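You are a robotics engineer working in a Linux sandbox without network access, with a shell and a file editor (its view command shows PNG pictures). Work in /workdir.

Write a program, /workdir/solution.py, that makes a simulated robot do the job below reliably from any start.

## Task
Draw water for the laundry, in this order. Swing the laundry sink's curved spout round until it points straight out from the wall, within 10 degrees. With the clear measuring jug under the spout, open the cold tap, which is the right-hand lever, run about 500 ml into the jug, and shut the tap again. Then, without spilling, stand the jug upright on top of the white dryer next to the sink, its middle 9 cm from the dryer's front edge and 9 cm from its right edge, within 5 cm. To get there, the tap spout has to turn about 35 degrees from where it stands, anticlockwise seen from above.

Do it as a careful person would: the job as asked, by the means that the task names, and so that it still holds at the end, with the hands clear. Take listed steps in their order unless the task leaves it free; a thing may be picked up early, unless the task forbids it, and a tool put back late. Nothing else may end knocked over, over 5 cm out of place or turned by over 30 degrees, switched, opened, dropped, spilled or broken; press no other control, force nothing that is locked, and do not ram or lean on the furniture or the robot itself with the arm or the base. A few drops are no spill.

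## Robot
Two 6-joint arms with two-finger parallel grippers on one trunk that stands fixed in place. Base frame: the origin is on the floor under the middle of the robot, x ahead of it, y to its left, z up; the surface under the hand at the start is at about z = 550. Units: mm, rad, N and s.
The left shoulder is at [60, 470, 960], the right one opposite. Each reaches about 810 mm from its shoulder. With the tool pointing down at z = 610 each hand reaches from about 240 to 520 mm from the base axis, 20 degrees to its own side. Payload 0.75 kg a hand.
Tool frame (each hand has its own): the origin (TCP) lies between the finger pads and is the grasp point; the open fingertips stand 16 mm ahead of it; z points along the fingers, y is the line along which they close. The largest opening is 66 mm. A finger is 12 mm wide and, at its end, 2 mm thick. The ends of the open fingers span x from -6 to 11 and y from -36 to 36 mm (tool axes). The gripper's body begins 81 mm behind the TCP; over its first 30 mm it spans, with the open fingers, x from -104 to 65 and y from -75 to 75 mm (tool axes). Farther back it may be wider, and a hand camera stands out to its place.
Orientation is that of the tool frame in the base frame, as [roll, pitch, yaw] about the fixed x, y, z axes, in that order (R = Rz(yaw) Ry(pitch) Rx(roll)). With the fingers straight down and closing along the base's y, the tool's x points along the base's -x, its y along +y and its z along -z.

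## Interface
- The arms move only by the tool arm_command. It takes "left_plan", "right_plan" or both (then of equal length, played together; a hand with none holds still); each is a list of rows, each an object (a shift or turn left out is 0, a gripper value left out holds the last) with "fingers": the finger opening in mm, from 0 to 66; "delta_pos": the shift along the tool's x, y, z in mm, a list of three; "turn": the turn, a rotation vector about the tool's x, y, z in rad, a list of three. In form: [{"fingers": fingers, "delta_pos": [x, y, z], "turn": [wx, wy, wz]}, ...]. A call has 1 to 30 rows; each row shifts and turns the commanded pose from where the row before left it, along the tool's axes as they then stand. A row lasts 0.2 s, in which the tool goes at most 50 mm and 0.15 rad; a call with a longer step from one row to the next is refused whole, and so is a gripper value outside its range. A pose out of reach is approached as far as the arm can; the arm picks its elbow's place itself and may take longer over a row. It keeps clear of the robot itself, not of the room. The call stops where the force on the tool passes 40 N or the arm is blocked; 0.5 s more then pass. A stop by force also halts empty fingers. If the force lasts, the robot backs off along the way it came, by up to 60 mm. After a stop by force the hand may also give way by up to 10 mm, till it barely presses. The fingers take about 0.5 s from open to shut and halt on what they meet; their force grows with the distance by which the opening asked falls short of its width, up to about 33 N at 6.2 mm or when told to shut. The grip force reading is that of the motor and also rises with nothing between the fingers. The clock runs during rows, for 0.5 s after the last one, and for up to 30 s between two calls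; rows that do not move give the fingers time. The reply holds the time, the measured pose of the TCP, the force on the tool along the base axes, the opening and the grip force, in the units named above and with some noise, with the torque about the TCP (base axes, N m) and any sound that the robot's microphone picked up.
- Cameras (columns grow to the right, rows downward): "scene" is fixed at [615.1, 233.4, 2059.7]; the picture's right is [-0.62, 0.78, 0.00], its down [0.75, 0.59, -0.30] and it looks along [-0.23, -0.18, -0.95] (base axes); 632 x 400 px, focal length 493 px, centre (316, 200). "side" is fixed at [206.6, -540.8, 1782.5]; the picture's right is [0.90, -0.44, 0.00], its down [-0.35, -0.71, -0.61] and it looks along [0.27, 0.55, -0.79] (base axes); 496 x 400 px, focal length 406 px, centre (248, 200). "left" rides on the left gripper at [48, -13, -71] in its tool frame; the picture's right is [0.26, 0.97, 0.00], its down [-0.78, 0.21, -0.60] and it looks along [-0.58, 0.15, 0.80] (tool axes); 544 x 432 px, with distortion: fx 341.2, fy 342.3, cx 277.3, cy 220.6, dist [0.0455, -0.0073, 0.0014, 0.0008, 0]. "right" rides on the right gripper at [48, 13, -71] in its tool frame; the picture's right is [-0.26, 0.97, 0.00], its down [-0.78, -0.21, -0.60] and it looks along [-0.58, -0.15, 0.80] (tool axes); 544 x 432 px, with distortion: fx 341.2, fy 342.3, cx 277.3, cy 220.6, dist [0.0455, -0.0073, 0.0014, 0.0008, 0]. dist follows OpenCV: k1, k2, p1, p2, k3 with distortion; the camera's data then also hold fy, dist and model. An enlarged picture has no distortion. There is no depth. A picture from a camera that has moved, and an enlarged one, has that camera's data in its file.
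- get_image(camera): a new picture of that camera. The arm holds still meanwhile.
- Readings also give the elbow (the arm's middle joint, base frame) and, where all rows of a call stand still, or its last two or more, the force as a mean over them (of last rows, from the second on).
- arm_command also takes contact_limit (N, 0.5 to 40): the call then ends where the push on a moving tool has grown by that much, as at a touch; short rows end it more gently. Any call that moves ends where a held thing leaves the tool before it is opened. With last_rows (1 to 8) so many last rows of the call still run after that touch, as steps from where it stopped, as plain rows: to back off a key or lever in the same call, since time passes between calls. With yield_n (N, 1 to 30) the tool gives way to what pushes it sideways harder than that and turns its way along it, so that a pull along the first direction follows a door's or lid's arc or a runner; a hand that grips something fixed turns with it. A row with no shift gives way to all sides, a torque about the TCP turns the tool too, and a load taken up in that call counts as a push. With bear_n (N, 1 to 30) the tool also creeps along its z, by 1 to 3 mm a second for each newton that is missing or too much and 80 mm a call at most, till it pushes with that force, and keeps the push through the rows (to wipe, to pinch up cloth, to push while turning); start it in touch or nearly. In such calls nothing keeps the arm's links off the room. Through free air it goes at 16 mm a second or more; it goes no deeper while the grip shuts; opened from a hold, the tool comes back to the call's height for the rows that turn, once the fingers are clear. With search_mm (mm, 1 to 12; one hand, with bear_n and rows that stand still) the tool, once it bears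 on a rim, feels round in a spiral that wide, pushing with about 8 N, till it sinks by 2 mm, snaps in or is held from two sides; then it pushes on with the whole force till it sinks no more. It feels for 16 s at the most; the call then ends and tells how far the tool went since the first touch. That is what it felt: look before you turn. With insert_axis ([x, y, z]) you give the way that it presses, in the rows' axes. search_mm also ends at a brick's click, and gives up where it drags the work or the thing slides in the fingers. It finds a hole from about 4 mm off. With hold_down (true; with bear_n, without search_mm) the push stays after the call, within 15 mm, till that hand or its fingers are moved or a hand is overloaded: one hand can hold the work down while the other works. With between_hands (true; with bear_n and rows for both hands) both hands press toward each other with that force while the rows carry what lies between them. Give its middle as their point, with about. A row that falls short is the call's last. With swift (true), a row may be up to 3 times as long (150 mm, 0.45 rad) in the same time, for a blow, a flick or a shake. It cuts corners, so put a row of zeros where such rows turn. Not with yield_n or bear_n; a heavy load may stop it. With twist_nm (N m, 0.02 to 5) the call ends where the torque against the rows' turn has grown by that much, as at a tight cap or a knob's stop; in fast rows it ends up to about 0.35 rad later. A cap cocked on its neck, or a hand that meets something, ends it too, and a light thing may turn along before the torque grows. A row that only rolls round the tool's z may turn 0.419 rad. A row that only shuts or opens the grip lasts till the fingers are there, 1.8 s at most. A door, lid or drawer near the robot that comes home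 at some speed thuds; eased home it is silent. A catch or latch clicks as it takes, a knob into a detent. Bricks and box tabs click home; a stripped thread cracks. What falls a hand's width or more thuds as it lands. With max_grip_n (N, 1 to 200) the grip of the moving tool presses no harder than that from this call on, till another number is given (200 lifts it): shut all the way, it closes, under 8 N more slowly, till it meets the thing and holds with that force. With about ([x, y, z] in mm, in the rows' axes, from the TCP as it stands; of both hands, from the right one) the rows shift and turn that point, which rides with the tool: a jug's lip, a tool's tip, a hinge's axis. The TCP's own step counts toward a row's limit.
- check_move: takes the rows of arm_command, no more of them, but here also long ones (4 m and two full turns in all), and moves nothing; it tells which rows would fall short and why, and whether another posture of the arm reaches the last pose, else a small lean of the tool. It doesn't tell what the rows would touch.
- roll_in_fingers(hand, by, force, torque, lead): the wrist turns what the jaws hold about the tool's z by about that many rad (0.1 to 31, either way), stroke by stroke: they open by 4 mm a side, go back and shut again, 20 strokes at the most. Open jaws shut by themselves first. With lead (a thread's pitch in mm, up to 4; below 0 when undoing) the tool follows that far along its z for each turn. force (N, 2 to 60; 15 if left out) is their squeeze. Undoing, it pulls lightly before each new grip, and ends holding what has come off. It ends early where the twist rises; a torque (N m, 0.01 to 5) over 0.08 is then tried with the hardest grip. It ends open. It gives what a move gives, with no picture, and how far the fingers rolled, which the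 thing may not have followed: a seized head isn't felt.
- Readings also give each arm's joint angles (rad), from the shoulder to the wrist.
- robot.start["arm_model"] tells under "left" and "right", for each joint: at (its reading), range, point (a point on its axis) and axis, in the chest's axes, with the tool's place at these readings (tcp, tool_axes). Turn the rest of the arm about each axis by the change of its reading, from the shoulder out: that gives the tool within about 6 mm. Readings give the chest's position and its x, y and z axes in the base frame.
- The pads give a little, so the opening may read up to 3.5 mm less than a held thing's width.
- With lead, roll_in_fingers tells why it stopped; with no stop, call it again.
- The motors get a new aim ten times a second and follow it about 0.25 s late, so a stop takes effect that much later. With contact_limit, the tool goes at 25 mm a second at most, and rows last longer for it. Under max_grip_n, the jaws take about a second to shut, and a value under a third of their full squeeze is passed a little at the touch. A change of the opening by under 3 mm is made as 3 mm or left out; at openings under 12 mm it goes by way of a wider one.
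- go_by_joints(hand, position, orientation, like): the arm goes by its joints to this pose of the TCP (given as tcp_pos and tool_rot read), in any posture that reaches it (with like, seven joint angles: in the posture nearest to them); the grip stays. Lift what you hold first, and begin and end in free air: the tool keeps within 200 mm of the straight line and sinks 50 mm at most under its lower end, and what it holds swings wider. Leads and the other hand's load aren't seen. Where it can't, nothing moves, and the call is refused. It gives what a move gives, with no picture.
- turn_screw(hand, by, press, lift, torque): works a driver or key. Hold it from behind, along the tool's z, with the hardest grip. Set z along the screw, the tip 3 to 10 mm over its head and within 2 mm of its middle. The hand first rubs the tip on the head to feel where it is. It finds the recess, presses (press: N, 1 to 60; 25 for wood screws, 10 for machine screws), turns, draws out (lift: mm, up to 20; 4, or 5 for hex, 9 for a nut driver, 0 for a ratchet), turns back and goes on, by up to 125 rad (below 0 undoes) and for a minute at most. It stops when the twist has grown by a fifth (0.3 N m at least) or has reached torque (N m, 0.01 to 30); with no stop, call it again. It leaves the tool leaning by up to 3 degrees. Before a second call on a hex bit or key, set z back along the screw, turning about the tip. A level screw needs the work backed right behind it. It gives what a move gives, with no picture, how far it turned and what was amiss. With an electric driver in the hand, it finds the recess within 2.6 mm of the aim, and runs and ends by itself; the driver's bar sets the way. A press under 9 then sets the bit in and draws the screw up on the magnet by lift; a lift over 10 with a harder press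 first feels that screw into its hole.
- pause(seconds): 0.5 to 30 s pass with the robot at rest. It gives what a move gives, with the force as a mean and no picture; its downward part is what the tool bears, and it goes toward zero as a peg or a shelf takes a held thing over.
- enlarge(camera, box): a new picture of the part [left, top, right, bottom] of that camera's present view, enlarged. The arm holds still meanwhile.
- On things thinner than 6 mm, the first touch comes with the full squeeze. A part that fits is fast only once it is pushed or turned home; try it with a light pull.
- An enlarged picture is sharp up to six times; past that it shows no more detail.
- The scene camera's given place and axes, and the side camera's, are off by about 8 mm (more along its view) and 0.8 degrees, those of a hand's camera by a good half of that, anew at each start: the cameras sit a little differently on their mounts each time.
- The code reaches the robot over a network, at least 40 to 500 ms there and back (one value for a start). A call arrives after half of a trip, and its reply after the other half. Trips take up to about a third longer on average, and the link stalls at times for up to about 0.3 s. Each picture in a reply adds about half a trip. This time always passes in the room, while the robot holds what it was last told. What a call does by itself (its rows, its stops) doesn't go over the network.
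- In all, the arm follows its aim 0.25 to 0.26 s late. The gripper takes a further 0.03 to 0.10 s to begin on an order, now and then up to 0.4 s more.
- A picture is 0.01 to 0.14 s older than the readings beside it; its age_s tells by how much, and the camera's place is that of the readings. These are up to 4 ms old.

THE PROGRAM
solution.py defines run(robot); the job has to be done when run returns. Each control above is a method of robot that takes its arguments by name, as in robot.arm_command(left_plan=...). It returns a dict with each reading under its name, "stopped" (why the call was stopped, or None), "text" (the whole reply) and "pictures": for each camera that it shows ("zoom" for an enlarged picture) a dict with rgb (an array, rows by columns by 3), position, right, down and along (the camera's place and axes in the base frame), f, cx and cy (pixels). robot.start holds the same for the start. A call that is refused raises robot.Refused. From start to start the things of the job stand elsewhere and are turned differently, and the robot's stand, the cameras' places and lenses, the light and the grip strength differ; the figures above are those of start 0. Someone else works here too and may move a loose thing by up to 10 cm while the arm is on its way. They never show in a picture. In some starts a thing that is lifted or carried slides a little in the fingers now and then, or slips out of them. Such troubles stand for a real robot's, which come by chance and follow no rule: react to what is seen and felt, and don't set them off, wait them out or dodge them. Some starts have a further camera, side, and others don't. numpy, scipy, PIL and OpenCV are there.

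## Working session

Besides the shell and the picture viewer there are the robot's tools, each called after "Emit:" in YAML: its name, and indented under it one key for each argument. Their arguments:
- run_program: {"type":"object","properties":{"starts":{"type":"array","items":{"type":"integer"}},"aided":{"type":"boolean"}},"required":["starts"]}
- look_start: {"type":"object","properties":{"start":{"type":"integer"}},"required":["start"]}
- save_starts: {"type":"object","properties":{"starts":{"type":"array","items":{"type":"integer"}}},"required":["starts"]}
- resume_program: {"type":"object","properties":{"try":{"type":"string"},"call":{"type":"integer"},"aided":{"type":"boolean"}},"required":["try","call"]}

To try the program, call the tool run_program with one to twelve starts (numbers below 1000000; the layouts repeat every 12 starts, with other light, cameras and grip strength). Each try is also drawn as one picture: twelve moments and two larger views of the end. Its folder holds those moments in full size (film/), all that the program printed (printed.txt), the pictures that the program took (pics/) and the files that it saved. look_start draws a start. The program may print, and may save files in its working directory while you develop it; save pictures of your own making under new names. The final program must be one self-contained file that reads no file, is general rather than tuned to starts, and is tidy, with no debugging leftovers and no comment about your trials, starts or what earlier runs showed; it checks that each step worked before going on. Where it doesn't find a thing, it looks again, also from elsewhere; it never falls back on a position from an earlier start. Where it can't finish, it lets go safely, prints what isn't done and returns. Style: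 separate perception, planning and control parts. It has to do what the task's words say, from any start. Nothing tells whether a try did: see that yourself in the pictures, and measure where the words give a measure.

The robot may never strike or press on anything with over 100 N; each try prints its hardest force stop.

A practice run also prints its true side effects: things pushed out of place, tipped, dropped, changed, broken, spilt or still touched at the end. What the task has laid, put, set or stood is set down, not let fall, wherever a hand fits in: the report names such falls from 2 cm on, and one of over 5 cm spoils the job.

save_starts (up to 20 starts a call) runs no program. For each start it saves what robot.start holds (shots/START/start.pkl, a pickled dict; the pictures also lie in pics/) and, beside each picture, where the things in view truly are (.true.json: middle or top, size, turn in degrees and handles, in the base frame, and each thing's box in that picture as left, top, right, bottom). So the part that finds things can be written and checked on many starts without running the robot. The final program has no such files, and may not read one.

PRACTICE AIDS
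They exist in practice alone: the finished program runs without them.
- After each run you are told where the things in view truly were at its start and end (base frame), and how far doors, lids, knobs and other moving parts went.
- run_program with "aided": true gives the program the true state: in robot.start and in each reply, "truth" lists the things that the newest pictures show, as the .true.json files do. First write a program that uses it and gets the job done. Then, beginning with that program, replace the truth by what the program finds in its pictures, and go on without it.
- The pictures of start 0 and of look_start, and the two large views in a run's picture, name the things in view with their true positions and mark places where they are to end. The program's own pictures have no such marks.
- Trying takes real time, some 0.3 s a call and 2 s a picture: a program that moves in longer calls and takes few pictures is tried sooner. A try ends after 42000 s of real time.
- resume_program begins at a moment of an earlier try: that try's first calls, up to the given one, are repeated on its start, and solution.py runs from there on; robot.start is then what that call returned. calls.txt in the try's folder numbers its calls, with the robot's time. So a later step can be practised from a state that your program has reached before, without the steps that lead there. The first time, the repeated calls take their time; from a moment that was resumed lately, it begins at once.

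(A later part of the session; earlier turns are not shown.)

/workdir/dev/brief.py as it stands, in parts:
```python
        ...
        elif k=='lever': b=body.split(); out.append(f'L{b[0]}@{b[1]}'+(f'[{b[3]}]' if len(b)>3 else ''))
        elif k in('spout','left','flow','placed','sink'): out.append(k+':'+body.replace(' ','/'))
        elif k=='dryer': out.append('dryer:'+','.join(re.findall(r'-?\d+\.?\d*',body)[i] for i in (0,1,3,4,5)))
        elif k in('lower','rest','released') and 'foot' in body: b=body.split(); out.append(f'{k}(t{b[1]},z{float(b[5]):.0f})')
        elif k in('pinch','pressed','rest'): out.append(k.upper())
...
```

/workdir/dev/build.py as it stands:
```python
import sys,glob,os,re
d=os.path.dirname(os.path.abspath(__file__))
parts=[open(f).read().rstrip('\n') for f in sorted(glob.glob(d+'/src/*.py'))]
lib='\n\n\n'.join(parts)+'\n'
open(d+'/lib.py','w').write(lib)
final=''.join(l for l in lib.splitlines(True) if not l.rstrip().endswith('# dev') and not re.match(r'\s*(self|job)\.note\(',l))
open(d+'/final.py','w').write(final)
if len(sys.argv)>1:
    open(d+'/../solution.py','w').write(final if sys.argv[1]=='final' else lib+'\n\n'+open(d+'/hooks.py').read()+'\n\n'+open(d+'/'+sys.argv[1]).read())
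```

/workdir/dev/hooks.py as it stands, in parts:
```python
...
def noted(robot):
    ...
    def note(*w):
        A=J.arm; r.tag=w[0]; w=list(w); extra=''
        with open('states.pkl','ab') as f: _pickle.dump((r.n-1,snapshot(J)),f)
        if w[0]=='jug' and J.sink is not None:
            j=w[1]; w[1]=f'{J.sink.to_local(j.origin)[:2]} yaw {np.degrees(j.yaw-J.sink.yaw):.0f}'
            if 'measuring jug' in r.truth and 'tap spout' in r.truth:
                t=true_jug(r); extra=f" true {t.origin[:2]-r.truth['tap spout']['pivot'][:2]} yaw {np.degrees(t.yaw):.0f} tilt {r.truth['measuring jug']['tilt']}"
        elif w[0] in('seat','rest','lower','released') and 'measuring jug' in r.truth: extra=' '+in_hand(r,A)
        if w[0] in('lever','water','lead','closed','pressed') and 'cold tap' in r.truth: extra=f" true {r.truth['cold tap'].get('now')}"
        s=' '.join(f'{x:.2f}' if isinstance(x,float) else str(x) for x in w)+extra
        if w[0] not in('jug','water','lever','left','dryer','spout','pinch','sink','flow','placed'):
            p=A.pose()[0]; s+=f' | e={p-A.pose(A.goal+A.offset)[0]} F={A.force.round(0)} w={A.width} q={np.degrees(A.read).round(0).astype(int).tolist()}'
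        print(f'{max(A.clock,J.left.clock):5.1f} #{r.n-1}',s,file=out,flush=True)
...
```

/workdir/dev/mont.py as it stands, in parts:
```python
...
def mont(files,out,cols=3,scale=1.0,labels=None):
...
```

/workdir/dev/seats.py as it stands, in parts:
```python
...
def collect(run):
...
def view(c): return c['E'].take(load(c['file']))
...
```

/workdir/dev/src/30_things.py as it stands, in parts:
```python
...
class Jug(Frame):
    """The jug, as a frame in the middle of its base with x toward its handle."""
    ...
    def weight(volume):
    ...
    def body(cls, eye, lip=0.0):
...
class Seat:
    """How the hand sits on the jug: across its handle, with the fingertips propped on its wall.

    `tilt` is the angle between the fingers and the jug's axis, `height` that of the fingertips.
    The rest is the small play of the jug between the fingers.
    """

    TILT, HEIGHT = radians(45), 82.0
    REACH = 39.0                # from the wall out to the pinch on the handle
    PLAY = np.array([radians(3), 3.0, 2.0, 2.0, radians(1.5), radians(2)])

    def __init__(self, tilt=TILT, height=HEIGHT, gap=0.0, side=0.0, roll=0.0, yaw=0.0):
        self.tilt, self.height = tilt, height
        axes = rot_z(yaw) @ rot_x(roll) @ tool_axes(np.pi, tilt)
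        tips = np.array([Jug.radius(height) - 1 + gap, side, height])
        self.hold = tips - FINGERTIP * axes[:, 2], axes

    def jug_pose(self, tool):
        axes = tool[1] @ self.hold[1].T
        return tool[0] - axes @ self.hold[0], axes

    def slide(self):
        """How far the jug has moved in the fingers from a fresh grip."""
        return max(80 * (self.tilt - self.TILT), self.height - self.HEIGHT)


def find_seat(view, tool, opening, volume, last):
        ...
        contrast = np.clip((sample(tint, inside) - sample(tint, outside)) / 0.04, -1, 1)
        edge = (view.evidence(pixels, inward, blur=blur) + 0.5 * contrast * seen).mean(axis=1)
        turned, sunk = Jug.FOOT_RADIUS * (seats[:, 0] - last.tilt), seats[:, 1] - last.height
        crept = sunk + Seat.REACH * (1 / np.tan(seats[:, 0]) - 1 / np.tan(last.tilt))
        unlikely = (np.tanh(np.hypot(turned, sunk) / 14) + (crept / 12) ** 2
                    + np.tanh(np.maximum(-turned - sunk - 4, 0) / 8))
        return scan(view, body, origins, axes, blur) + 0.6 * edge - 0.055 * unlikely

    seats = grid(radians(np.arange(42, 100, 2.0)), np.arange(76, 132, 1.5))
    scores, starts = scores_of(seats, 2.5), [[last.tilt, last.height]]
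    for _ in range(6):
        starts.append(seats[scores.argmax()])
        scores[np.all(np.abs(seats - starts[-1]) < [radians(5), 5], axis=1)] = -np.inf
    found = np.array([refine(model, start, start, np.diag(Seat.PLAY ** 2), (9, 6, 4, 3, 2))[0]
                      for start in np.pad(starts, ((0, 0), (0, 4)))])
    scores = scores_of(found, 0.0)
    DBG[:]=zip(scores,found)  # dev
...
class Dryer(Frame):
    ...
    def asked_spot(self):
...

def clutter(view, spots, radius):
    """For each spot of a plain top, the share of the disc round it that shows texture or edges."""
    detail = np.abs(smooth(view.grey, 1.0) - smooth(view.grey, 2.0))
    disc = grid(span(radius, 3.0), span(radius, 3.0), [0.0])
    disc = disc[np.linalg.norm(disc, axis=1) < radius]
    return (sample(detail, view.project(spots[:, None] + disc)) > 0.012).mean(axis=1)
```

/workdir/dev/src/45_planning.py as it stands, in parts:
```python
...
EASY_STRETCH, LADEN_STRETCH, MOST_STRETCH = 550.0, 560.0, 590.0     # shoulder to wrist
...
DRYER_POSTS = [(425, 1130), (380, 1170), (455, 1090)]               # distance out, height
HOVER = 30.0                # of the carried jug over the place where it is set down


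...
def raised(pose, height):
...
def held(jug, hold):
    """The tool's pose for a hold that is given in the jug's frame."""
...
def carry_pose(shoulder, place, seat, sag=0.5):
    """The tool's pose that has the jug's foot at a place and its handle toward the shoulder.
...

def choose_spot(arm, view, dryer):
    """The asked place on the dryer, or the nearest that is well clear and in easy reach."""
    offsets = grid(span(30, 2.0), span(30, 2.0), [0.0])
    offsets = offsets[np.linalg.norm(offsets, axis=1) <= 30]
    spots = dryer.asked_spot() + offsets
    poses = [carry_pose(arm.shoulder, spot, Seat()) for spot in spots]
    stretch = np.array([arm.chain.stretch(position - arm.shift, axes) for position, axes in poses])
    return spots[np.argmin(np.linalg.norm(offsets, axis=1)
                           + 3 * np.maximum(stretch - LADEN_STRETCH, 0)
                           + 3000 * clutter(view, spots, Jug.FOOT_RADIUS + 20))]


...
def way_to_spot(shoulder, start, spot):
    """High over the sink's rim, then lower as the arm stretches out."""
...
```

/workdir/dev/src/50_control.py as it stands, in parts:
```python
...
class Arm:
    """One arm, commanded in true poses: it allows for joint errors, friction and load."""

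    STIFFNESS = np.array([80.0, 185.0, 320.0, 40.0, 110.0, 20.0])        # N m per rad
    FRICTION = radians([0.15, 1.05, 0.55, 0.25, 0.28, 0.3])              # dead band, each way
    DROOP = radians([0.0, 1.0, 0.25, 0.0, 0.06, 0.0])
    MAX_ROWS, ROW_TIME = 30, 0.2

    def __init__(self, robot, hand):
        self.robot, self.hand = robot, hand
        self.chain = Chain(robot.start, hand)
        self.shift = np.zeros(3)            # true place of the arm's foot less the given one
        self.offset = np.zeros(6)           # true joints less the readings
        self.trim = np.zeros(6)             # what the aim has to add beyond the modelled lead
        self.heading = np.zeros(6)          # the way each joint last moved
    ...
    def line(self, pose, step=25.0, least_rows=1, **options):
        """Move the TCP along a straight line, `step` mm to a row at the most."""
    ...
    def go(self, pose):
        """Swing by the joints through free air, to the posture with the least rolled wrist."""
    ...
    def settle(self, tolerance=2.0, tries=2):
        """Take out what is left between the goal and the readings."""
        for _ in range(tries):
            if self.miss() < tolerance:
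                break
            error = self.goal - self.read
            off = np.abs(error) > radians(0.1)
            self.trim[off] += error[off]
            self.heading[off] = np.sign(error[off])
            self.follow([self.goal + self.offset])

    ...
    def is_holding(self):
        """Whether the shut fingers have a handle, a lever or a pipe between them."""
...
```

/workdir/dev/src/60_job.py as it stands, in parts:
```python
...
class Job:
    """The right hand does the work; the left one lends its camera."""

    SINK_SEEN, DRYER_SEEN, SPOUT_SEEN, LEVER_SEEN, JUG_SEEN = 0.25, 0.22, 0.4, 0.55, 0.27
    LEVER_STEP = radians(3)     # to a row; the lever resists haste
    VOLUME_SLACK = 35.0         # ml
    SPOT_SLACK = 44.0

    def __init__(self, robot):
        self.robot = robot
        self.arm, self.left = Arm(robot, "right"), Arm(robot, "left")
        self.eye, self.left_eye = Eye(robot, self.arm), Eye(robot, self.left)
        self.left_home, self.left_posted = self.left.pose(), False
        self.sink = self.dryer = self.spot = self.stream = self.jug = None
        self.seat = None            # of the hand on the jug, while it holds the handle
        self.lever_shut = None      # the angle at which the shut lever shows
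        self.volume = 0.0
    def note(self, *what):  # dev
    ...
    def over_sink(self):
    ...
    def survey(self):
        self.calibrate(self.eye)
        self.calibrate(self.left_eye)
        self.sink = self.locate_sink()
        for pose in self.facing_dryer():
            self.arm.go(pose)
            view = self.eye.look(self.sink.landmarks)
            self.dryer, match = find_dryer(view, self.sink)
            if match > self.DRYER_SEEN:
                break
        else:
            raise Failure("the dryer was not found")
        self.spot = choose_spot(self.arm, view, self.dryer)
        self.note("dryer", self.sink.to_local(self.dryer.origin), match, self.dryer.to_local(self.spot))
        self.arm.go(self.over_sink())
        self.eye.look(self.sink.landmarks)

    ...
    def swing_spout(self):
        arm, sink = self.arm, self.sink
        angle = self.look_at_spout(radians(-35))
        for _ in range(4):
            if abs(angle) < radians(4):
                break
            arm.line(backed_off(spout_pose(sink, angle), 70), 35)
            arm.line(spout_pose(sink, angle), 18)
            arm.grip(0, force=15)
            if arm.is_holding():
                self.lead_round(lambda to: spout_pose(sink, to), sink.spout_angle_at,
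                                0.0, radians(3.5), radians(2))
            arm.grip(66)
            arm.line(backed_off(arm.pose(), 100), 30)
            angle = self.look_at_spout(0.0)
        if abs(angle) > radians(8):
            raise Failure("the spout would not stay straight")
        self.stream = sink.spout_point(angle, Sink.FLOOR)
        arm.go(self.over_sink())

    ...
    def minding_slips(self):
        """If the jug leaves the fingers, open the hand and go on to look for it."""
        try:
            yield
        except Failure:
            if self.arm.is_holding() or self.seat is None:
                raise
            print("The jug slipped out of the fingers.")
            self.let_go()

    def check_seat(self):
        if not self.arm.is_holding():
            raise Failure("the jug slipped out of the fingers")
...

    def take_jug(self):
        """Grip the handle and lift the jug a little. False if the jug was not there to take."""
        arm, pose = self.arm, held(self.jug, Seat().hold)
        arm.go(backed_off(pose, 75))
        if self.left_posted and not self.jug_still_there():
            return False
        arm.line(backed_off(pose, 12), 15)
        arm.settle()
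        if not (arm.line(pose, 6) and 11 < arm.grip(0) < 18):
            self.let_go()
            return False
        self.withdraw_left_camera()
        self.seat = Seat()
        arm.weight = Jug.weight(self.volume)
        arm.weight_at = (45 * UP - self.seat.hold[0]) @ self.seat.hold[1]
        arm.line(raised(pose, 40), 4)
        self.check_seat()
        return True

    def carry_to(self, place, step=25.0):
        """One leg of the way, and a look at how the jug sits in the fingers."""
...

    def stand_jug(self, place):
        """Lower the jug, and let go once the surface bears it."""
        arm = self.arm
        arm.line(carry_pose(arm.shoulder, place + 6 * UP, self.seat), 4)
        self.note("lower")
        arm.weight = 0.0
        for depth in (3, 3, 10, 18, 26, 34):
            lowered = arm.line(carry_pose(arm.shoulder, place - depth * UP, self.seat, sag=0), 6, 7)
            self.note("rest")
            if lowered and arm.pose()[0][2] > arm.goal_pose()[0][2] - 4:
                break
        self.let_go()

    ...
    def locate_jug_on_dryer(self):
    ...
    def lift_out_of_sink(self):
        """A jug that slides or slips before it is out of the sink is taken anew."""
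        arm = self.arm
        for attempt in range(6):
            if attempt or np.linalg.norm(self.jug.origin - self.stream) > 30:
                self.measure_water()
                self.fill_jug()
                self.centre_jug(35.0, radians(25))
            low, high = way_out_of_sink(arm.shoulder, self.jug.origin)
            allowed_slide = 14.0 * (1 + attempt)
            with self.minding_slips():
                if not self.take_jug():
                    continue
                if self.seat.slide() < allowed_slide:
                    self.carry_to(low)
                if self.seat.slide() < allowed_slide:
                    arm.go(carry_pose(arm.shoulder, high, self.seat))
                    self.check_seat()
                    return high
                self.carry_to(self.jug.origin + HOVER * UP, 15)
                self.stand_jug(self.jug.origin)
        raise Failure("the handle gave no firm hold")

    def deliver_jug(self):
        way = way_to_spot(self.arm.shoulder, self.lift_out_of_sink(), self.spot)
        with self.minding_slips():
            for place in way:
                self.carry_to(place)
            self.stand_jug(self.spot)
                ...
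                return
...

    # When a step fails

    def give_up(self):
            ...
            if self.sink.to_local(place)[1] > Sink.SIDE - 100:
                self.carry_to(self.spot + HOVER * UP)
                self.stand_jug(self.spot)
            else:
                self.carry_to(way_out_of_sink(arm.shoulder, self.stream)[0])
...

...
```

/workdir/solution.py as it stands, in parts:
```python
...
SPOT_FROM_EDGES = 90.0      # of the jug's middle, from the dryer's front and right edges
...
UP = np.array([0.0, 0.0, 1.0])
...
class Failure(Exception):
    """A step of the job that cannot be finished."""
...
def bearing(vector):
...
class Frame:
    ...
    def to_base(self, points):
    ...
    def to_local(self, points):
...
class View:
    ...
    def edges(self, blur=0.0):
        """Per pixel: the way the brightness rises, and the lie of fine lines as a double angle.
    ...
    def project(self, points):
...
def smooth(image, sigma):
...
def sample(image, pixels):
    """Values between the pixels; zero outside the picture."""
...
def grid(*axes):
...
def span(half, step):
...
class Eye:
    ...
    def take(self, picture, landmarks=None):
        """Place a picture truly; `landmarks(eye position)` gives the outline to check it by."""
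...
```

```bash
cd /workdir; cp -r dev/src dev/src_v2; python3 - <<'E'
import re
def sub(f,a,b):
    s=open(f).read(); assert s.count(a)==1,(f,a,s.count(a)); open(f,'w').write(s.replace(a,b))
T='dev/src/30_things.py'; P='dev/src/45_planning.py'; C='dev/src/50_control.py'; J='dev/src/60_job.py'
sub(T,'''    TILT, HEIGHT = radians(45), 82.0
''','''    TILT, HEIGHT = radians(34), 61.0        # steep enough to stay firm if the handle slides a bit
''')
sub(T,"grid(radians(np.arange(42, 100, 2.0)), np.arange(76, 132, 1.5))","grid(radians(np.arange(30, 100, 2.0)), np.arange(55, 132, 1.5))")
sub(T,'''def clutter(view, spots, radius):
    """For each spot of a plain top, the share of the disc round it that shows texture or edges."""
    detail = np.abs(smooth(view.grey, 1.0) - smooth(view.grey, 2.0))
    disc = grid(span(radius, 3.0), span(radius, 3.0), [0.0])
    disc = disc[np.linalg.norm(disc, axis=1) < radius]
    return (sample(detail, view.project(spots[:, None] + disc)) > 0.012).mean(axis=1)
''','''def clutter(view, dryer, spots, radius):
    """For each spot on the dryer, the share of the top round it that shows texture or edges."""
    detail = np.abs(smooth(view.grey, 1.0) - smooth(view.grey, 2.0))
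    disc = grid(span(radius, 3.0), span(radius, 3.0), [0.0])
    points = spots[:, None] + disc[np.linalg.norm(disc, axis=1) < radius]
    inland = dryer.to_local(points)[..., :2].min(axis=2) > 20
    return (inland & (sample(detail, view.project(points)) > 0.012)).mean(axis=1)
''')
sub(P,'''def choose_spot(arm, view, dryer):
    """The asked place on the dryer, or the nearest that is well clear and in easy reach."""
    offsets = grid(span(30, 2.0), span(30, 2.0), [0.0])
    offsets = offsets[np.linalg.norm(offsets, axis=1) <= 30]
    spots = dryer.asked_spot() + offsets
    poses = [carry_pose(arm.shoulder, spot, Seat()) for spot in spots]
    stretch = np.array([arm.chain.stretch(position - arm.shift, axes) for position, axes in poses])
    return spots[np.argmin(np.linalg.norm(offsets, axis=1)
                           + 3 * np.maximum(stretch - LADEN_STRETCH, 0)
                           + 3000 * clutter(view, spots, Jug.FOOT_RADIUS + 20))]
''','''def choose_spot(arm, view, dryer, seat):
    """The asked place on the dryer, or the nearest that is well clear and in easy reach."""
    from_edges = np.arange(Jug.FOOT_RADIUS, SPOT_FROM_EDGES + 30, 2.0)
    spots = dryer.to_base(grid(from_edges, from_edges, [0.0]))
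    poses = [carry_pose(arm.shoulder, spot, seat, sag=0) for spot in spots]
    stretch = np.array([arm.chain.stretch(position - arm.shift, axes) for position, axes in poses])
    return spots[np.argmin(np.linalg.norm(spots - dryer.asked_spot(), axis=1)
                           + 3 * np.maximum(stretch - LADEN_STRETCH, 0)
                           + 3000 * clutter(view, dryer, spots, Jug.FOOT_RADIUS + 20))]
''')
sub(P,'''HOVER = 30.0                # of the carried jug over the place where it is set down
''','''HOVER, SKIM = 30.0, 6.0     # of the jug over a surface, as it is carried and as it is eased along
FLAT_SEAT = Seat(radians(50), 88.0)     # reaches farther than the carrying grip, but is less firm
''')
sub(C,'''            error = self.goal - self.read
''','''            error = np.clip(self.goal - self.read, -self.MOST_TRIM, self.MOST_TRIM)
''')
sub(C,'''    MAX_ROWS, ROW_TIME''','''    MOST_TRIM = radians([3.0, 3.0, 3.0, 0.6, 0.6, 0.6])     # a straight wrist may roll any way
    MAX_ROWS, ROW_TIME''')
sub(J,'''    SPOT_SLACK = 44.0
''','''    SPOT_NEAR, SPOT_SLACK = 18.0, 44.0
''')
sub(J,'''        self.sink = self.dryer = self.spot = self.stream = self.jug = None
''','''        self.sink = self.dryer = self.stream = self.jug = None
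        self.landing = None         # where on the dryer the carrying grip can set the jug down
        self.spot = None            # where it is to end
''')
sub(J,'''        self.spot = choose_spot(self.arm, view, self.dryer)
        self.note("dryer", self.sink.to_local(self.dryer.origin), match, self.dryer.to_local(self.spot))
''','''        self.landing = choose_spot(self.arm, view, self.dryer, Seat())
        self.spot = choose_spot(self.arm, view, self.dryer, FLAT_SEAT)
        self.note("dryer", self.sink.to_local(self.dryer.origin), match, self.dryer.to_local(self.spot), self.dryer.to_local(self.landing))
''')
sub(J,'''    def take_jug(self):
        """Grip the handle and lift the jug a little. False if the jug was not there to take."""
        arm, pose = self.arm, held(self.jug, Seat().hold)
''','''    def take_jug(self, seat, lift):
        """Grip the handle and lift the jug a little. False if the jug was not there to take."""
        arm, pose = self.arm, held(self.jug, seat.hold)
''')
sub(J,'''        self.seat = Seat()
        arm.weight = Jug.weight(self.volume)
        arm.weight_at = (45 * UP - self.seat.hold[0]) @ self.seat.hold[1]
        arm.line(raised(pose, 40), 4)
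        self.check_seat()
        return True
''','''        self.seat, arm.weight = seat, Jug.weight(self.volume)
        arm.weight_at = (45 * UP - seat.hold[0]) @ seat.hold[1]
        arm.line(raised(pose, lift), 4, least_rows=6)
        self.note("lifted")
        return True
''')
sub(J,'''    def stand_jug(self, place):
        """Lower the jug, and let go once the surface bears it."""
        arm = self.arm
        arm.line(carry_pose(arm.shoulder, place + 6 * UP, self.seat), 4)
''','''    def stand_jug(self, place, sag=0.5):
        """Bring the jug slowly to a place, and let go once the surface bears it."""
        arm = self.arm
        arm.line(carry_pose(arm.shoulder, place + SKIM * UP, self.seat, sag), 4)
''')
sub(J,'''                break
        self.let_go()

    def let_go''','''                break
        if arm.is_holding():
            self.jug = Jug(*place[:2], bearing(arm.shoulder - place), place[2])
        self.let_go()

    def let_go''')
sub(J,'''            allowed_slide = 14.0 * (1 + attempt)
            with self.minding_slips():
                if not self.take_jug():
                    continue
''','''            allowed_slide = 12.0 * (1 + attempt)
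            with self.minding_slips():
                if not self.take_jug(Seat(), 40):
                    continue
                self.check_seat()
''')
s=open(J).read()
a=s.index('    def deliver_jug'); b=s.index('    # When a step fails')
s=s[:a]+'''    def ease_to_spot(self):
        """Look where the jug stands on the dryer, and skim it along the top if it is short."""
        for retries in (3, 2, 1, 0):
            seen = self.locate_jug_on_dryer()
            self.note("placed", self.dryer.to_local(seen.origin), self.dryer.to_local(self.jug.origin))
            if not retries or np.linalg.norm(seen.origin - self.spot) < self.SPOT_NEAR:
                return seen
            if np.linalg.norm(seen.origin - self.jug.origin) > self.SPOT_NEAR:
                self.jug = seen
            with self.minding_slips():
                if self.take_jug(FLAT_SEAT, SKIM):
                    self.stand_jug(self.spot, sag=0)

    def deliver_jug(self):
        way = way_to_spot(self.arm.shoulder, self.lift_out_of_sink(), self.landing)
        with self.minding_slips():
            for place in way:
                self.carry_to(place)
            self.stand_jug(self.landing)
        middles = self.ease_to_spot().to_base([[0, 0, 0], [Jug.MIDDLE, 0, 0]])
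        miss = np.linalg.norm(middles - self.dryer.asked_spot(), axis=1).max()
        if miss > self.SPOT_SLACK:
            raise Failure(f"the jug stands {miss:.0f} mm from its place")
        self.arm.go(self.over_sink())

'''+s[b:]
s=s.replace('''                self.carry_to(self.spot + HOVER * UP)
                self.stand_jug(self.spot)
''','''                self.carry_to(self.landing + HOVER * UP)
                self.stand_jug(self.landing)
''')
open(J,'w').write(s)
sub('dev/hooks.py',"elif w[0] in('seat','rest','lower','released')","elif w[0] in('seat','rest','lower','released','lifted')")
sub('dev/brief.py',"for i in (0,1,3,4,5)))","for i in (0,1,3,4,5,7,8)))")
sub('dev/brief.py',"elif k in('lower','rest','released') and 'foot' in body: b=body.split(); out.append(f'{k}(t{b[1]},z{float(b[5]):.0f})')","elif k in('lower','rest','released','lifted') and 'foot' in body: b=body.split(); out.append(f'{k}(t{b[1]},s{float(b[3]):.0f},z{float(b[5]):.0f})')")
sub('dev/brief.py',"13.5<float(re.search(r'w=(\\S+)',l)[1])<14.7","12.7<float(re.search(r'w=(\\S+)',l)[1])<13.4")
sub('dev/brief.py',"out.append(k+':'+body.replace(' ','/'))","out.append(k+':'+'/'.join(body.split()))")
E
python3 dev/build.py x_full.py; python3 -c "import ast;ast.parse(open('solution.py').read())"
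```

```text
(no output)
```

Emit:
run_program:
  starts: [106,111,13]
  aided: true

```text
start 106: the program ran to its end; ended at 353 s after 276 calls; force stops 1, the hardest at 40 N; side effects: none; picture: runs/032_start106/film.png
truly, at the start (base frame, mm): tap spout middle [733.0, -275.0, 1130.0], turned to -35.0 degrees (shut 0.0, open 60.0); measuring jug middle [593.0, -353.0, 622.0], turned -90.0 degrees; tumble dryer top top [535.0, 360.0, 850.0], turned -90.0 degrees; hand towel middle [552.0, 498.0, 861.0], its own corners [[401.0, 600.0, 853.0], [399.0, 593.0, 859.0], [396.0, 585.0, 864.0], [415.0, 599.0, 870.0]], 26% lying open; tumble dryer water tank middle [318.0, 548.0, 768.0], slid to 0.0 (shut 0.0, open 200.0); tumble dryer program dial middle [236.0, 365.0, 776.0], turned to 0.0 degrees (shut 0.0, open 315.0)
truly, at the end (base frame, mm): tap spout middle [719.0, -320.0, 1130.0], turned to 0.2 degrees (shut 0.0, open 60.0); measuring jug middle [334.0, 136.0, 922.0], turned -114.0 degrees; tumble dryer top top [535.0, 360.0, 850.0], turned -90.0 degrees; hand towel middle [552.0, 498.0, 861.0], its own corners [[401.0, 600.0, 853.0], [399.0, 593.0, 859.0], [396.0, 585.0, 864.0], [415.0, 599.0, 870.0]], 26% lying open; tumble dryer water tank middle [318.0, 548.0, 768.0], slid to 0.0 (shut 0.0, open 200.0); tumble dryer program dial middle [236.0, 365.0, 776.0], turned to 0.0 degrees (shut 0.0, open 315.0)
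truly, parts that move: tap spout turns from 0 (shut) to 60 (open) degrees: -35 at the start, -36 to 0.2 on the way, 0.2 at the end; tumble dryer water tank slides from 0 (shut) to 200 (open) mm: 0 at the start, 0 to 0 on the way, 0 at the end; tumble dryer program dial turns from 0 (shut) to 315 (open) degrees: 0 at the start, 0 to 0 on the way, 0 at the end; tumble dryer start button slides from 0 (shut) to 2 (open) mm: -0 at the start, -0 to -0 on the way, -0 at the end; hot tap turns from 0 (shut) to 85 (open) degrees: 0 at the start, 0 to 0 on the way, 0 at the end; cold tap turns from 0 (shut) to 85 (open) degrees: 0 at the start, 0 to 29.6 on the way, -0 at the end
STOP 92 lever stopped in row 7 (right hand): the force on the tool passed its limit at 40 N (the readings are from after the stop); the commanded pose is now the measured one
Done: the jug stands on the dryer with about 510 ml in it.

start 111: the program ran to its end; ended at 198 s after 172 calls; force stops 3, the hardest at 40 N; side effects: none; picture: runs/032_start111/film.png
truly, at the start (base frame, mm): tap spout middle [733.0, -175.0, 1130.0], turned to -35.0 degrees (shut 0.0, open 60.0); measuring jug middle [573.0, -189.0, 622.0], turned 89.0 degrees; tumble dryer top top [535.0, 460.0, 850.0], turned -90.0 degrees; tumble dryer program dial middle [236.0, 465.0, 776.0], turned to 0.0 degrees (shut 0.0, open 315.0); lint roller middle [614.0, 320.0, 1446.0], turned -96.0 degrees; hand towel middle [552.0, 599.0, 861.0], its own corners [[401.0, 700.0, 853.0], [399.0, 693.0, 859.0], [396.0, 685.0, 864.0], [415.0, 699.0, 870.0]], 26% lying open
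truly, at the end (base frame, mm): tap spout middle [719.0, -221.0, 1130.0], turned to 0.9 degrees (shut 0.0, open 60.0); measuring jug middle [330.0, 240.0, 922.0], turned -111.0 degrees; tumble dryer top top [535.0, 460.0, 850.0], turned -90.0 degrees; tumble dryer program dial middle [236.0, 465.0, 776.0], turned to 0.0 degrees (shut 0.0, open 315.0); hand towel middle [552.0, 599.0, 861.0], its own corners [[401.0, 700.0, 853.0], [399.0, 693.0, 859.0], [396.0, 685.0, 864.0], [415.0, 699.0, 870.0]], 26% lying open
truly, parts that move: tap spout turns from 0 (shut) to 60 (open) degrees: -35 at the start, -35.1 to 0.9 on the way, 0.9 at the end; tumble dryer program dial turns from 0 (shut) to 315 (open) degrees: 0 at the start, 0 to 0 on the way, 0 at the end; hot tap turns from 0 (shut) to 85 (open) degrees: 0 at the start, 0 to 0 on the way, 0 at the end; cold tap turns from 0 (shut) to 85 (open) degrees: 0 at the start, 0 to 27.8 on the way, -0 at the end; tumble dryer power button slides from 0 (shut) to 2 (open) mm: -0 at the start, -0 to -0 on the way, -0 at the end; tumble dryer start button slides from 0 (shut) to 2 (open) mm: -0 at the start, -0 to -0 on the way, -0 at the end
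STOP 147 lower stopped in row 3 (right hand): the force on the tool passed its limit at 40 N (the readings are from after the stop); the commanded pose is now the measured one
STOP 148 rest stopped in row 4 (right hand): the force on the tool passed its limit at 40 N (the readings are from after the stop); the commanded pose is now the measured one
STOP 149 rest stopped in row 8 (right hand): the force on the tool passed its limit at 40 N (the readings are from after the stop); the commanded pose is now the measured one
Done: the jug stands on the dryer with about 501 ml in it.

start 13: the program ran to its end; ended at 329 s after 264 calls; force stops 5, the hardest at 40 N; side effects: none; picture: runs/032_start13/film.png
truly, at the start (base frame, mm): tap spout middle [733.0, -175.0, 1130.0], turned to -35.0 degrees (shut 0.0, open 60.0); measuring jug middle [596.0, -230.0, 622.0], turned 1.0 degrees; tumble dryer top top [535.0, 460.0, 850.0], turned -90.0 degrees; tumble dryer program dial middle [236.0, 465.0, 776.0], turned to 0.0 degrees (shut 0.0, open 315.0); lint roller middle [614.0, 320.0, 1446.0], turned -96.0 degrees; hand towel middle [552.0, 598.0, 861.0], its own corners [[401.0, 700.0, 853.0], [399.0, 693.0, 859.0], [397.0, 685.0, 864.0], [415.0, 699.0, 870.0]], 26% lying open
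truly, at the end (base frame, mm): tap spout middle [719.0, -222.0, 1130.0], turned to 1.7 degrees (shut 0.0, open 60.0); measuring jug middle [334.0, 236.0, 922.0], turned -112.0 degrees; tumble dryer top top [535.0, 460.0, 850.0], turned -90.0 degrees; tumble dryer program dial middle [236.0, 465.0, 776.0], turned to 0.0 degrees (shut 0.0, open 315.0); hand towel middle [552.0, 598.0, 861.0], its own corners [[401.0, 700.0, 853.0], [399.0, 693.0, 859.0], [397.0, 685.0, 864.0], [415.0, 699.0, 870.0]], 26% lying open; lint roller middle [614.0, 320.0, 1446.0], turned -96.0 degrees
truly, parts that move: tap spout turns from 0 (shut) to 60 (open) degrees: -35 at the start, -35 to 1.7 on the way, 1.7 at the end; tumble dryer program dial turns from 0 (shut) to 315 (open) degrees: 0 at the start, 0 to 0 on the way, 0 at the end; hot tap turns from 0 (shut) to 85 (open) degrees: 0 at the start, 0 to 0 on the way, 0 at the end; cold tap turns from 0 (shut) to 85 (open) degrees: 0 at the start, 0 to 27.1 on the way, -0 at the end; tumble dryer start button slides from 0 (shut) to 2 (open) mm: -0 at the start, -0 to -0 on the way, -0 at the end; tumble dryer power button slides from 0 (shut) to 2 (open) mm: -0 at the start, -0 to -0 on the way, -0 at the end
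STOP 72 lead stopped in row 8 (right hand): the force on the tool passed its limit at 40 N (the readings are from after the stop); the commanded pose is now the measured one
STOP 240 lower stopped in row 4 (right hand): the force on the tool passed its limit at 40 N (the readings are from after the stop); the commanded pose is now the measured one
STOP 241 rest stopped in row 4 (right hand): the force on the tool passed its limit at 40 N (the readings are from after the stop); the commanded pose is now the measured one
STOP 242 rest stopped in row 7 (right hand): the force on the tool passed its limit at 40 N (the readings are from after the stop); the commanded pose is now the measured one
STOP 243 rest stopped in row 7 (right hand): the force on the tool passed its limit at 40 N (the readings are from after the stop); the commanded pose is now the measured one
Done: the jug stands on the dryer with about 471 ml in it.
```

```bash
cd /workdir; python3 dev/brief.py 032 | cut -c1-2500
```

```text
032_start106 349.3s sink:scene/0.72 dryer:-545.,380.4,0.46,90.,90.,90.,90. spout:-37.00/0.85 spout:-0.50/0.68 left:0.72 left:0.62 j.46(1,2,0) j.56(1,2,0) PINCH j.50(2,3,0) j.52(4,1,0) j.60(3,1,1) L-0.40@0.86[0.0] j.53(3,2,0) flow:22.04/1.37 L0.80@0.86[1.3] PRESSED L-0.60@0.84[-0.0] j.48(4,1,0) j.55(4,2,1) j.51(3,2,0) lifted(t1,s35,z549) S44/83.41[35,t1]w14.7 S45/85.41[38,t1]w15.0 lower(t2,s38,z558) rest(t8,s39,z542) released(t0,s45,z550) left:0.70 left:0.61 j.48(4,1,0) j.56(4,1,0) j.48(4,1,0) j.58(3,2,0) PINCH j.49(3,2,0) j.45(4,1,1) j.54(3,1,1) j.51(4,1,1) lifted(t1,s34,z587) S52/93.17[34,t1] S56/95.20[34,t8] lower(t7,s38,z606) rest(t16,s39,z558) rest(t16,s38,z557) rest(t16,s38,z553) rest(t16,s39,z544) rest(t16,s38,z536) rest(t17,s38,z534) released(t0,s57,z550) left:0.69 left:0.61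 j.45(4,2,0) j.50(4,2,1) j.45(4,2,0) j.48(4,1,1) j.49(2,4,0) lifted(t1,s34,z585) S54/88.17[34,t1] S70/114.45[64,t20]w20.4 S67/124.42[75,t24]w20.4 lower(t28,s80,z538) rest(t1,s67,z549) released(t0,s68,z550) left:0.70 left:0.61 j.46(4,1,0) j.55(4,1,0) j.47(4,1,0) j.55(4,1,0) j.51(4,2,0) lifted(t0,s34,z585) S34/60.18[34,t1] S57/90.19[34,t0] S60/95.11[34,t12] S47/85.07[35,t12] S43/87.16[40,t2]w13.8 S43/88.24[39,t1]w13.5 lower(t1,s38,z883) rest(t1,s39,z849) rest(t1,s39,z849) rest(t2,s39,z848) rest(t3,s38,z848) rest(t4,s40,z847) released(t0,s42,z850) j.46(3,2,1) placed:[90.8/90.4/0./]/[90./90./0.] | water [29, 55] [488, 488, 510, 510, 510]
032_start111 195.4s sink:scene/0.74 dryer:-547.,382.4,0.57,84.,82.,50.,50. spout:-35.00/0.85 spout:1.00/0.69 left:0.69 left:0.58 j.62(2,-2,-1) j.72(2,-1,-1) PINCH j.56(2,-1,0) j.60(2,0,1) j.67(2,-0,0) L1.00@0.97[0.0] j.73(3,-0,1) flow:20.53/1.05 L2.20@0.96[1.0] PRESSED L0.20@0.96[-0.0] PRESSED L1.00@0.95[-0.0] j.52(2,0,1) j.61(3,-0,0) j.66(2,-1,1) lifted(t0,s34,z584) S33/64.13[34,t0] S36/68.15[37,t3]w13.4 S36/68.17[37,t2]w13.4 S36/69.13[37,t2]w13.4 S35/70.13[37,t2]w13.4 S52/101.25[36,t2]w13.4 lower(t5,s37,z894) rest(t4,s37,z866) rest(t4,s37,z846) rest(t10,s37,z841) rest(t13,s37,z838) rest(t14,s37,z837) rest(t14,s37,z837) released(t0,s53,z850) j.44(2,2,-36) placed:[52.7/61.8/0./]/[50./50./0.] lifted(t5,s56,z848) lower(t12,s64,z844) rest(t0,s51,z850) released(t0,s50,z850) j.37(4,2,13) placed:[89.1/92.3/0./]/[84./82./0.] | water [18, 44] [412, 454, 501, 497, 501]
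032_start13 326.4s sink:scene/0.70 dryer:-545.,380.4,0.48,86.,86.,50.,50. spout:-34.00/0.84 spout:2.00/0.74 left:0.70 left:0.60 j.53(-0,1,-1) j.64(0,0,0) PINCH j.53(0,0,-2) j.60(2,1,0) j.70(2,1,0) PINCH j.60(2,1,0) j.57(3,0,1) j.65(3,1,-1) L2.60@0.91[0.0] j.66(4,0,-1) flow:20.60/1.37 L2.80@0.91[0.6] PRESSED L1.80@0.90[-0.0] PRESSED L1.60@0.91[-0.0] j.49(4,1,-2) j.60(4,1,0) j.60(4,0,-1) lifted(t1,s35,z582) S34/63.19[35,t1] S40/80.24[35,t0] S38/84.21[34,t3] lower(t2,s34,z585) rest(t2,s35,z559) rest(t2,s35,z558) rest(t2,s35,z553) rest(t3,s35,z548) released(t0,s38,z550) left:0.68 left:0.58 j.50(4,1,0) j.59(3,1,0) j.50(3,1,0) j.58(4,1,0) j.59(3,2,1) lifted(t1,s34,z583) S54/85.21[34,t1] S56/89.18[34,t9] lower(t11,s33,z599) rest(t20,s33,z553) rest(t20,s34,z552) rest(t20,s34,z547) rest(t20,s34,z539) rest(t20,s34,z531) rest(t21,s33,z530) released(t0,s56,z550) left:0.67 left:0.59 j.54(3,1,1) j.64(3,1,0) j.54(3,1,1) j.64(3,1,0) j.64(3,2,0) lifted(t0,s33,z584) S49/93.18[33,t0] S42/86.24[38,t3]w13.4 S41/90.29[42,t3]w13.8 S50/114.29[44,t7]w13.9 S40/99.29[44,t3]w13.9 S49/115.35[44,t7]w13.9 lower(t4,s44,z895) rest(t5,s44,z858) rest(t4,s44,z848) rest(t1,s44,z850) rest(t2,s44,z848) rest(t3,s44,z847) rest(t3,s44,z846) released(t0,s48,z850) j.50(2,4,-35) placed:[47.3/50.5/0./]/[50./50./0.] lifted(t1,s50,z849) lower(t1,s51,z858) rest(t0,s50,z850) released(t0,s51,z850) j.43(5,4,14) placed:[93./90.8/0./]/[86./86./0.] | water [22, 48] [471, 467, 471, 471, 471]
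```

```bash
cd /workdir; grep -n ' seat ' runs/032_start13/notes.txt | grep -v 'rest\|lower\|released\|lifted' | cut -c1-110; grep -n ' seat ' runs/032_start106/notes.txt | grep -v 'rest\|lower\|released\|lifted' | cut -c1-110; ls runs/032_start13/pics | tail -30; cat dev/mont.py; cat dev/seats.py; cat dev/t27.py
```

```text
65:166.0 #145 seat 34.27 63.45 0.19 tilt 1 seat 34.8 foot 582.0 tool 33.8 | e=[-1.1  2.6 -3.2] F=[ 12.   7. -2
66:169.1 #147 seat 40.04 79.66 0.24 tilt 0 seat 35.4 foot 724.0 tool 35.1 | e=[4.1 2.6 4. ] F=[ 12.   5. -21.]
67:173.0 #149 seat 37.72 84.19 0.21 tilt 3 seat 34.1 foot 605.0 tool 38.1 | e=[3.  3.6 7. ] F=[-15.  -6.   4.]
85:217.9 #186 seat 53.79 84.91 0.21 tilt 1 seat 33.8 foot 583.0 tool 32.8 | e=[-4.7 -2.2 -9.3] F=[ 14.   4. -2
86:219.6 #188 seat 55.71 89.11 0.18 tilt 9 seat 33.8 foot 611.0 tool 42.8 | e=[-4.1 -2.6 -7.2] F=[ 15.   8. -2
106:270.2 #228 seat 48.88 93.45 0.18 tilt 0 seat 33.4 foot 584.0 tool 33.8 | e=[-3.3  0.3 -7.5] F=[ 10.   5. -
107:273.7 #230 seat 41.96 86.49 0.24 tilt 3 seat 38.3 foot 759.0 tool 41.6 | e=[1.4 1.3 0.5] F=[ 14.   7. -18.
108:276.0 #232 seat 40.92 90.18 0.29 tilt 3 seat 41.5 foot 949.0 tool 38.4 | e=[-1.4  1.8  1.4] F=[  2.   2. -
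109:278.8 #234 seat 49.78 113.78 0.29 tilt 7 seat 43.9 foot 940.0 tool 37.8 | e=[-3.  -0.8  0.2] F=[-11. -12. 
110:281.8 #236 seat 40.33 99.16 0.29 tilt 3 seat 44.2 foot 966.0 tool 41.8 | e=[-1.3 -1.  -0.4] F=[-10. -21. -
111:283.9 #238 seat 48.91 115.00 0.35 tilt 7 seat 43.8 foot 895.0 tool 37.1 | e=[-2.8 -0.6 -2.4] F=[-11. -31. 
55:142.1 #118 seat 43.83 82.60 0.41 tilt 1 seat 34.7 foot 549.0 tool 33.8 | e=[-2.3  0.9 -2.7] F=[ 11.   4. -2
56:144.0 #120 seat 44.94 85.04 0.41 tilt 1 seat 37.6 foot 572.0 tool 38.7 | e=[-0.2  0.7 -1.1] F=[ 14.   3. -2
77:207.9 #171 seat 51.67 93.19 0.17 tilt 1 seat 33.7 foot 587.0 tool 33.4 | e=[-2.2  1.2 -3.5] F=[ 12.   4. -2
78:210.1 #173 seat 56.30 94.95 0.20 tilt 8 seat 34.3 foot 621.0 tool 42.5 | e=[-0.6  0.3 -1.6] F=[ 15.   3. -2
98:264.4 #214 seat 53.85 88.39 0.17 tilt 1 seat 34.4 foot 585.0 tool 33.4 | e=[-3.1 -0.1 -3.6] F=[ 12.   6. -2
99:267.6 #216 seat 69.84 113.63 0.45 tilt 20 seat 63.8 foot 665.0 tool 44.3 | e=[0.7 1.7 2.7] F=[ 11.   4. -18
100:271.5 #218 seat 67.43 124.09 0.42 tilt 24 seat 75.3 foot 553.0 tool 51.6 | e=[-4.2  4.   0.8] F=[-21.  -5.
115:316.3 #254 seat 33.91 60.13 0.18 tilt 1 seat 33.9 foot 585.0 tool 33.6 | e=[-1.   1.2 -1.3] F=[ 12.   5. -
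116:319.6 #256 seat 56.69 89.66 0.19 tilt 0 seat 34.0 foot 720.0 tool 34.5 | e=[0.5 0.1 2.4] F=[ 12.   2. -20.
117:321.9 #258 seat 60.16 95.26 0.11 tilt 12 seat 34.1 foot 971.0 tool 45.8 | e=[-0.6  1.6  2.6] F=[  1.   2. 
118:324.8 #260 seat 47.00 84.66 0.07 tilt 12 seat 35.1 foot 980.0 tool 47.7 | e=[-1.8  1.1  3. ] F=[-12. -10. 
119:327.7 #262 seat 43.33 87.06 0.16 tilt 2 seat 39.5 foot 949.0 tool 40.6 | e=[-0.5 -1.9  0.4] F=[-10. -17. -
120:330.1 #264 seat 42.55 87.54 0.24 tilt 1 seat 39.0 foot 908.0 tool 38.7 | e=[-2.1 -0.8 -0.4] F=[-10. -24. -
246_zoom.json
246_zoom.png
247_right.json
247_right.png
248_zoom.json
248_zoom.png
249_zoom.json
249_zoom.png
252_zoom.json
252_zoom.png
261_right.json
261_right.png
263_right.json
263_right.png
266_right.json
266_right.png
268_right.json
268_right.png
270_right.json
270_right.png
272_right.json
272_right.png
284_right.json
284_right.png
285_zoom.json
285_zoom.png
299_right.json
299_right.png
300_zoom.json
300_zoom.png
import sys
from PIL import Image,ImageDraw
def mont(files,out,cols=3,scale=1.0,labels=None):
    ims=[Image.open(f).convert('RGB') if isinstance(f,str) else Image.fromarray(f) for f in files]
    ims=[i.resize((int(i.width*scale),int(i.height*scale)),Image.LANCZOS) for i in ims]
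    w=max(i.width for i in ims);h=max(i.height for i in ims)
    rows=(len(ims)+cols-1)//cols
    M=Image.new('RGB',(w*cols,h*rows))
    for k,i in enumerate(ims):
        M.paste(i,((k%cols)*w,(k//cols)*h))
        l=labels[k] if labels else (files[k] if isinstance(files[k],str) else str(k))
        ImageDraw.Draw(M).text(((k%cols)*w+3,(k//cols)*h+3),str(l)[-45:],fill=(255,0,0))
    M.save(out)
if __name__=='__main__':
    mont(sys.argv[4:],sys.argv[1],int(sys.argv[2]),float(sys.argv[3]))
"collects every in-hand picture of the runs, placed as the program placed it, with the true seat"
from data import *
import re
def collect(run):
    st,S=shots('/workdir/runs/'+run); ST={}
    for n,s in states(run): ST.setdefault(n,s)
    notes={int(l.split()[1][1:]):l for l in open(f'/workdir/runs/{run}/notes.txt') if l.split()[2]=='seat'}
    out=[];r=Dummy(st)
    for s in S:
        if s['n'] in notes and s['cam']=='right':
            A=Arm(r,'right');E=Eye(r,A);state=ST[s['n']];A.__dict__.update(state['arm']);E.__dict__.update(state['eye'])
            b=notes[s['n']].split('|')[0].split()
            out.append(dict(run=run,n=s['n'],file=s['file'],A=A,E=E,tool=A.pose(),width=A.width,volume=state['job']['volume'],
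                true=float(b[b.index('seat',3)+1]) if 'foot' in b else None,got=float(b[3]),truth=s['truth'].get('measuring jug')))
    return out
def view(c): return c['E'].take(load(c['file']))
def all_seats(pats=('02[1-9]*','0[3-9]*')):
    return [c for p in pats for d in sorted(glob.glob('/workdir/runs/'+p)) if os.path.exists(d+'/states.pkl') for c in collect(os.path.basename(d))]
if __name__=='__main__':
    ims=[];labs=[]
    for run,ns in (('022_start3',(123,125,131,135)),('022_start6',None)):
        C=collect(run); C=[c for c in C if c['n'] in ns] if ns else [C[i] for i in (2,3,5,6)]
        for c in C:
            v=view(c);t=v.tint();find_seat(v,c['tool'],c['width'],c['volume'])
            im=v.rgb.copy();im[v.free<.5,2]=110
            ims+=[im,np.dstack([np.uint8(np.clip((t-np.median(t))*1500+90,0,255))]*3)];labs+=[f"{run} {c['n']} true {c['true']} got {c['got']}",'']
    mont(ims,'m.png',4,0.62,labs)
from seats import *
ims=[];labs=[]
for run,idx in[a.split(':') for a in sys.argv[1:]]:
    C=collect(run); last=Seat()
    for i,c in enumerate(C):
        v=view(c); last=find_seat(v,c['tool'],c['width'],c['volume'],last); sc=find_seat.score
        if str(i) in idx.split(','):
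            f=max(DBG,key=lambda x:x[0])[1]; o,ax=Seat(*f).jug_pose(c['tool']); body=Jug.from_handle((v.position-o)@ax).placed(o,ax)
            level=np.interp(c['volume'],Jug.VOLUMES,Jug.SCALE); w=arc(0,0,0,Jug.radius(level)-Jug.WALL)+o+level*ax[:,2]
            ims.append(draw(v,[body,w])); labs.append(f"{run[4:]} {i} true {c['true']} {np.degrees(f[0]):.0f}/{f[1]:.0f} {sc:.2f}"); print(labs[-1],f[2:4],np.degrees(f[4:]))
mont(ims,'m.png',2,0.9,labs)
```

```bash
cd /workdir/dev; cat data.py | head -60; cat > t29.py <<'E'
from seats import *
ims=[];labs=[]
for run,ns in (('032_start13',(145,186,232,238)),('032_start106',(118,214,216,262))):
    for c in collect(run):
        if c['n'] in ns:
            ims.append(np.array(Image.open(c['file']).convert('RGB')) if isinstance(c['file'],str) and c['file'].endswith('png') else view(c).rgb);labs.append(f"{run[4:]} {c['n']} true {c['true']} w {c['width']}")
mont(ims,'m.png',3,0.8,labs)
E
python3 t29.py
```

```text
import sys,pickle,glob,json,os
sys.path.insert(0,'/workdir/dev')
from lib import *
from PIL import Image
from mont import mont
np.set_printoptions(precision=1,suppress=True,linewidth=200)
def load(path):
    p=json.load(open(path.replace('.png','.json')));p['rgb']=np.array(Image.open(path).convert('RGB'));return p
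def readlog(run):
    out=[]
    with open(run+'/log.pkl','rb') as f:
        while True:
            try: out.append(pickle.load(f))
            except EOFError: return out
def shots(run):
    "(tag, camera, picture, last readings, truth) for each picture of a run"
    log=readlog(run);files=sorted(f for f in glob.glob(run+'/pics/*.png') if not os.path.basename(f).startswith('000'));last=log[0][4];T={};i=0;out=[]
    for n,tag,name,k,r in log:
        for t in r.get('truth',[]): T[t['name']]=t
        if 'clock' in r and 'right_joint angles' in r: last=r
        if name in('get_image','enlarge'):
            out.append(dict(tag=tag,cam=k['camera'],zoom=name=='enlarge',file=files[i],read=last,truth=dict(T),n=n));i+=1
    return log[0][4],out
def draw(v,outlines,scale=1,im=None,col=(255,0,0)):
    if im is None: im=cv2.resize(v.rgb,None,fx=scale,fy=scale,interpolation=cv2.INTER_CUBIC)
    for o in outlines:
        P=o.points if hasattr(o,'points') else np.array(o,float)
        if not len(P): continue
        for u in (v.project(P)+.5)*scale-.5:
            if np.abs(u).max()<5000: cv2.circle(im,tuple((u*16).astype(int).tolist()),int(14*max(1,scale*.7)),col,-1,cv2.LINE_AA,4)
    return im
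def tjug(T):
    t=T['measuring jug']; y=radians(t['yaw']); return Frame(t['centre'][0]-13.5*np.cos(y),t['centre'][1]-13.5*np.sin(y),y)
def tsink(T): return Frame(797,T['tap spout']['pivot'][1])
class Dummy:
    def __init__(s,st): s.start=st
def replay(run,true_sink=False,verbose=False):
    "calibrated views of a logged run"
    st,S=shots(run);r=Dummy(st);A={h:Arm(r,h) for h in('left','right')};E={h:Eye(r,A[h]) for h in A};T=tsink(S[-1]['truth'])
    sink=Sink(*T.vector()) if true_sink else find_sink(load(run+'/pics/000_scene.png'))[0]
    for h in A: E[h].find_fingers(load(run+f'/pics/000_{h}.png'))
    for s in S:
        h=s['cam']
        if h not in A: continue
        A[h]._note(s['read']);p=load(s['file'])
        if s['zoom']: s['view']=E[h].take_zoom(p)
        else:
            before=A[h].pose()[0];s['view']=E[h].take(p,sink.landmarks);s['jump']=A[h].pose()[0]-before
            if verbose: print(s['tag'],'match %.2f'%s['view'].match,'jump',s['jump'],'res',E[h].residue[:3],np.degrees(E[h].residue[3:]))
        s['pose']=A[h].pose()
    return sink,S,E
def states(run):
    out=[]
    with open(f'/workdir/runs/{run}/states.pkl','rb') as f:
        while True:
            try: n,s=pickle.load(f); out.append((n,pickle.loads(s)))
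            except EOFError: return out
```

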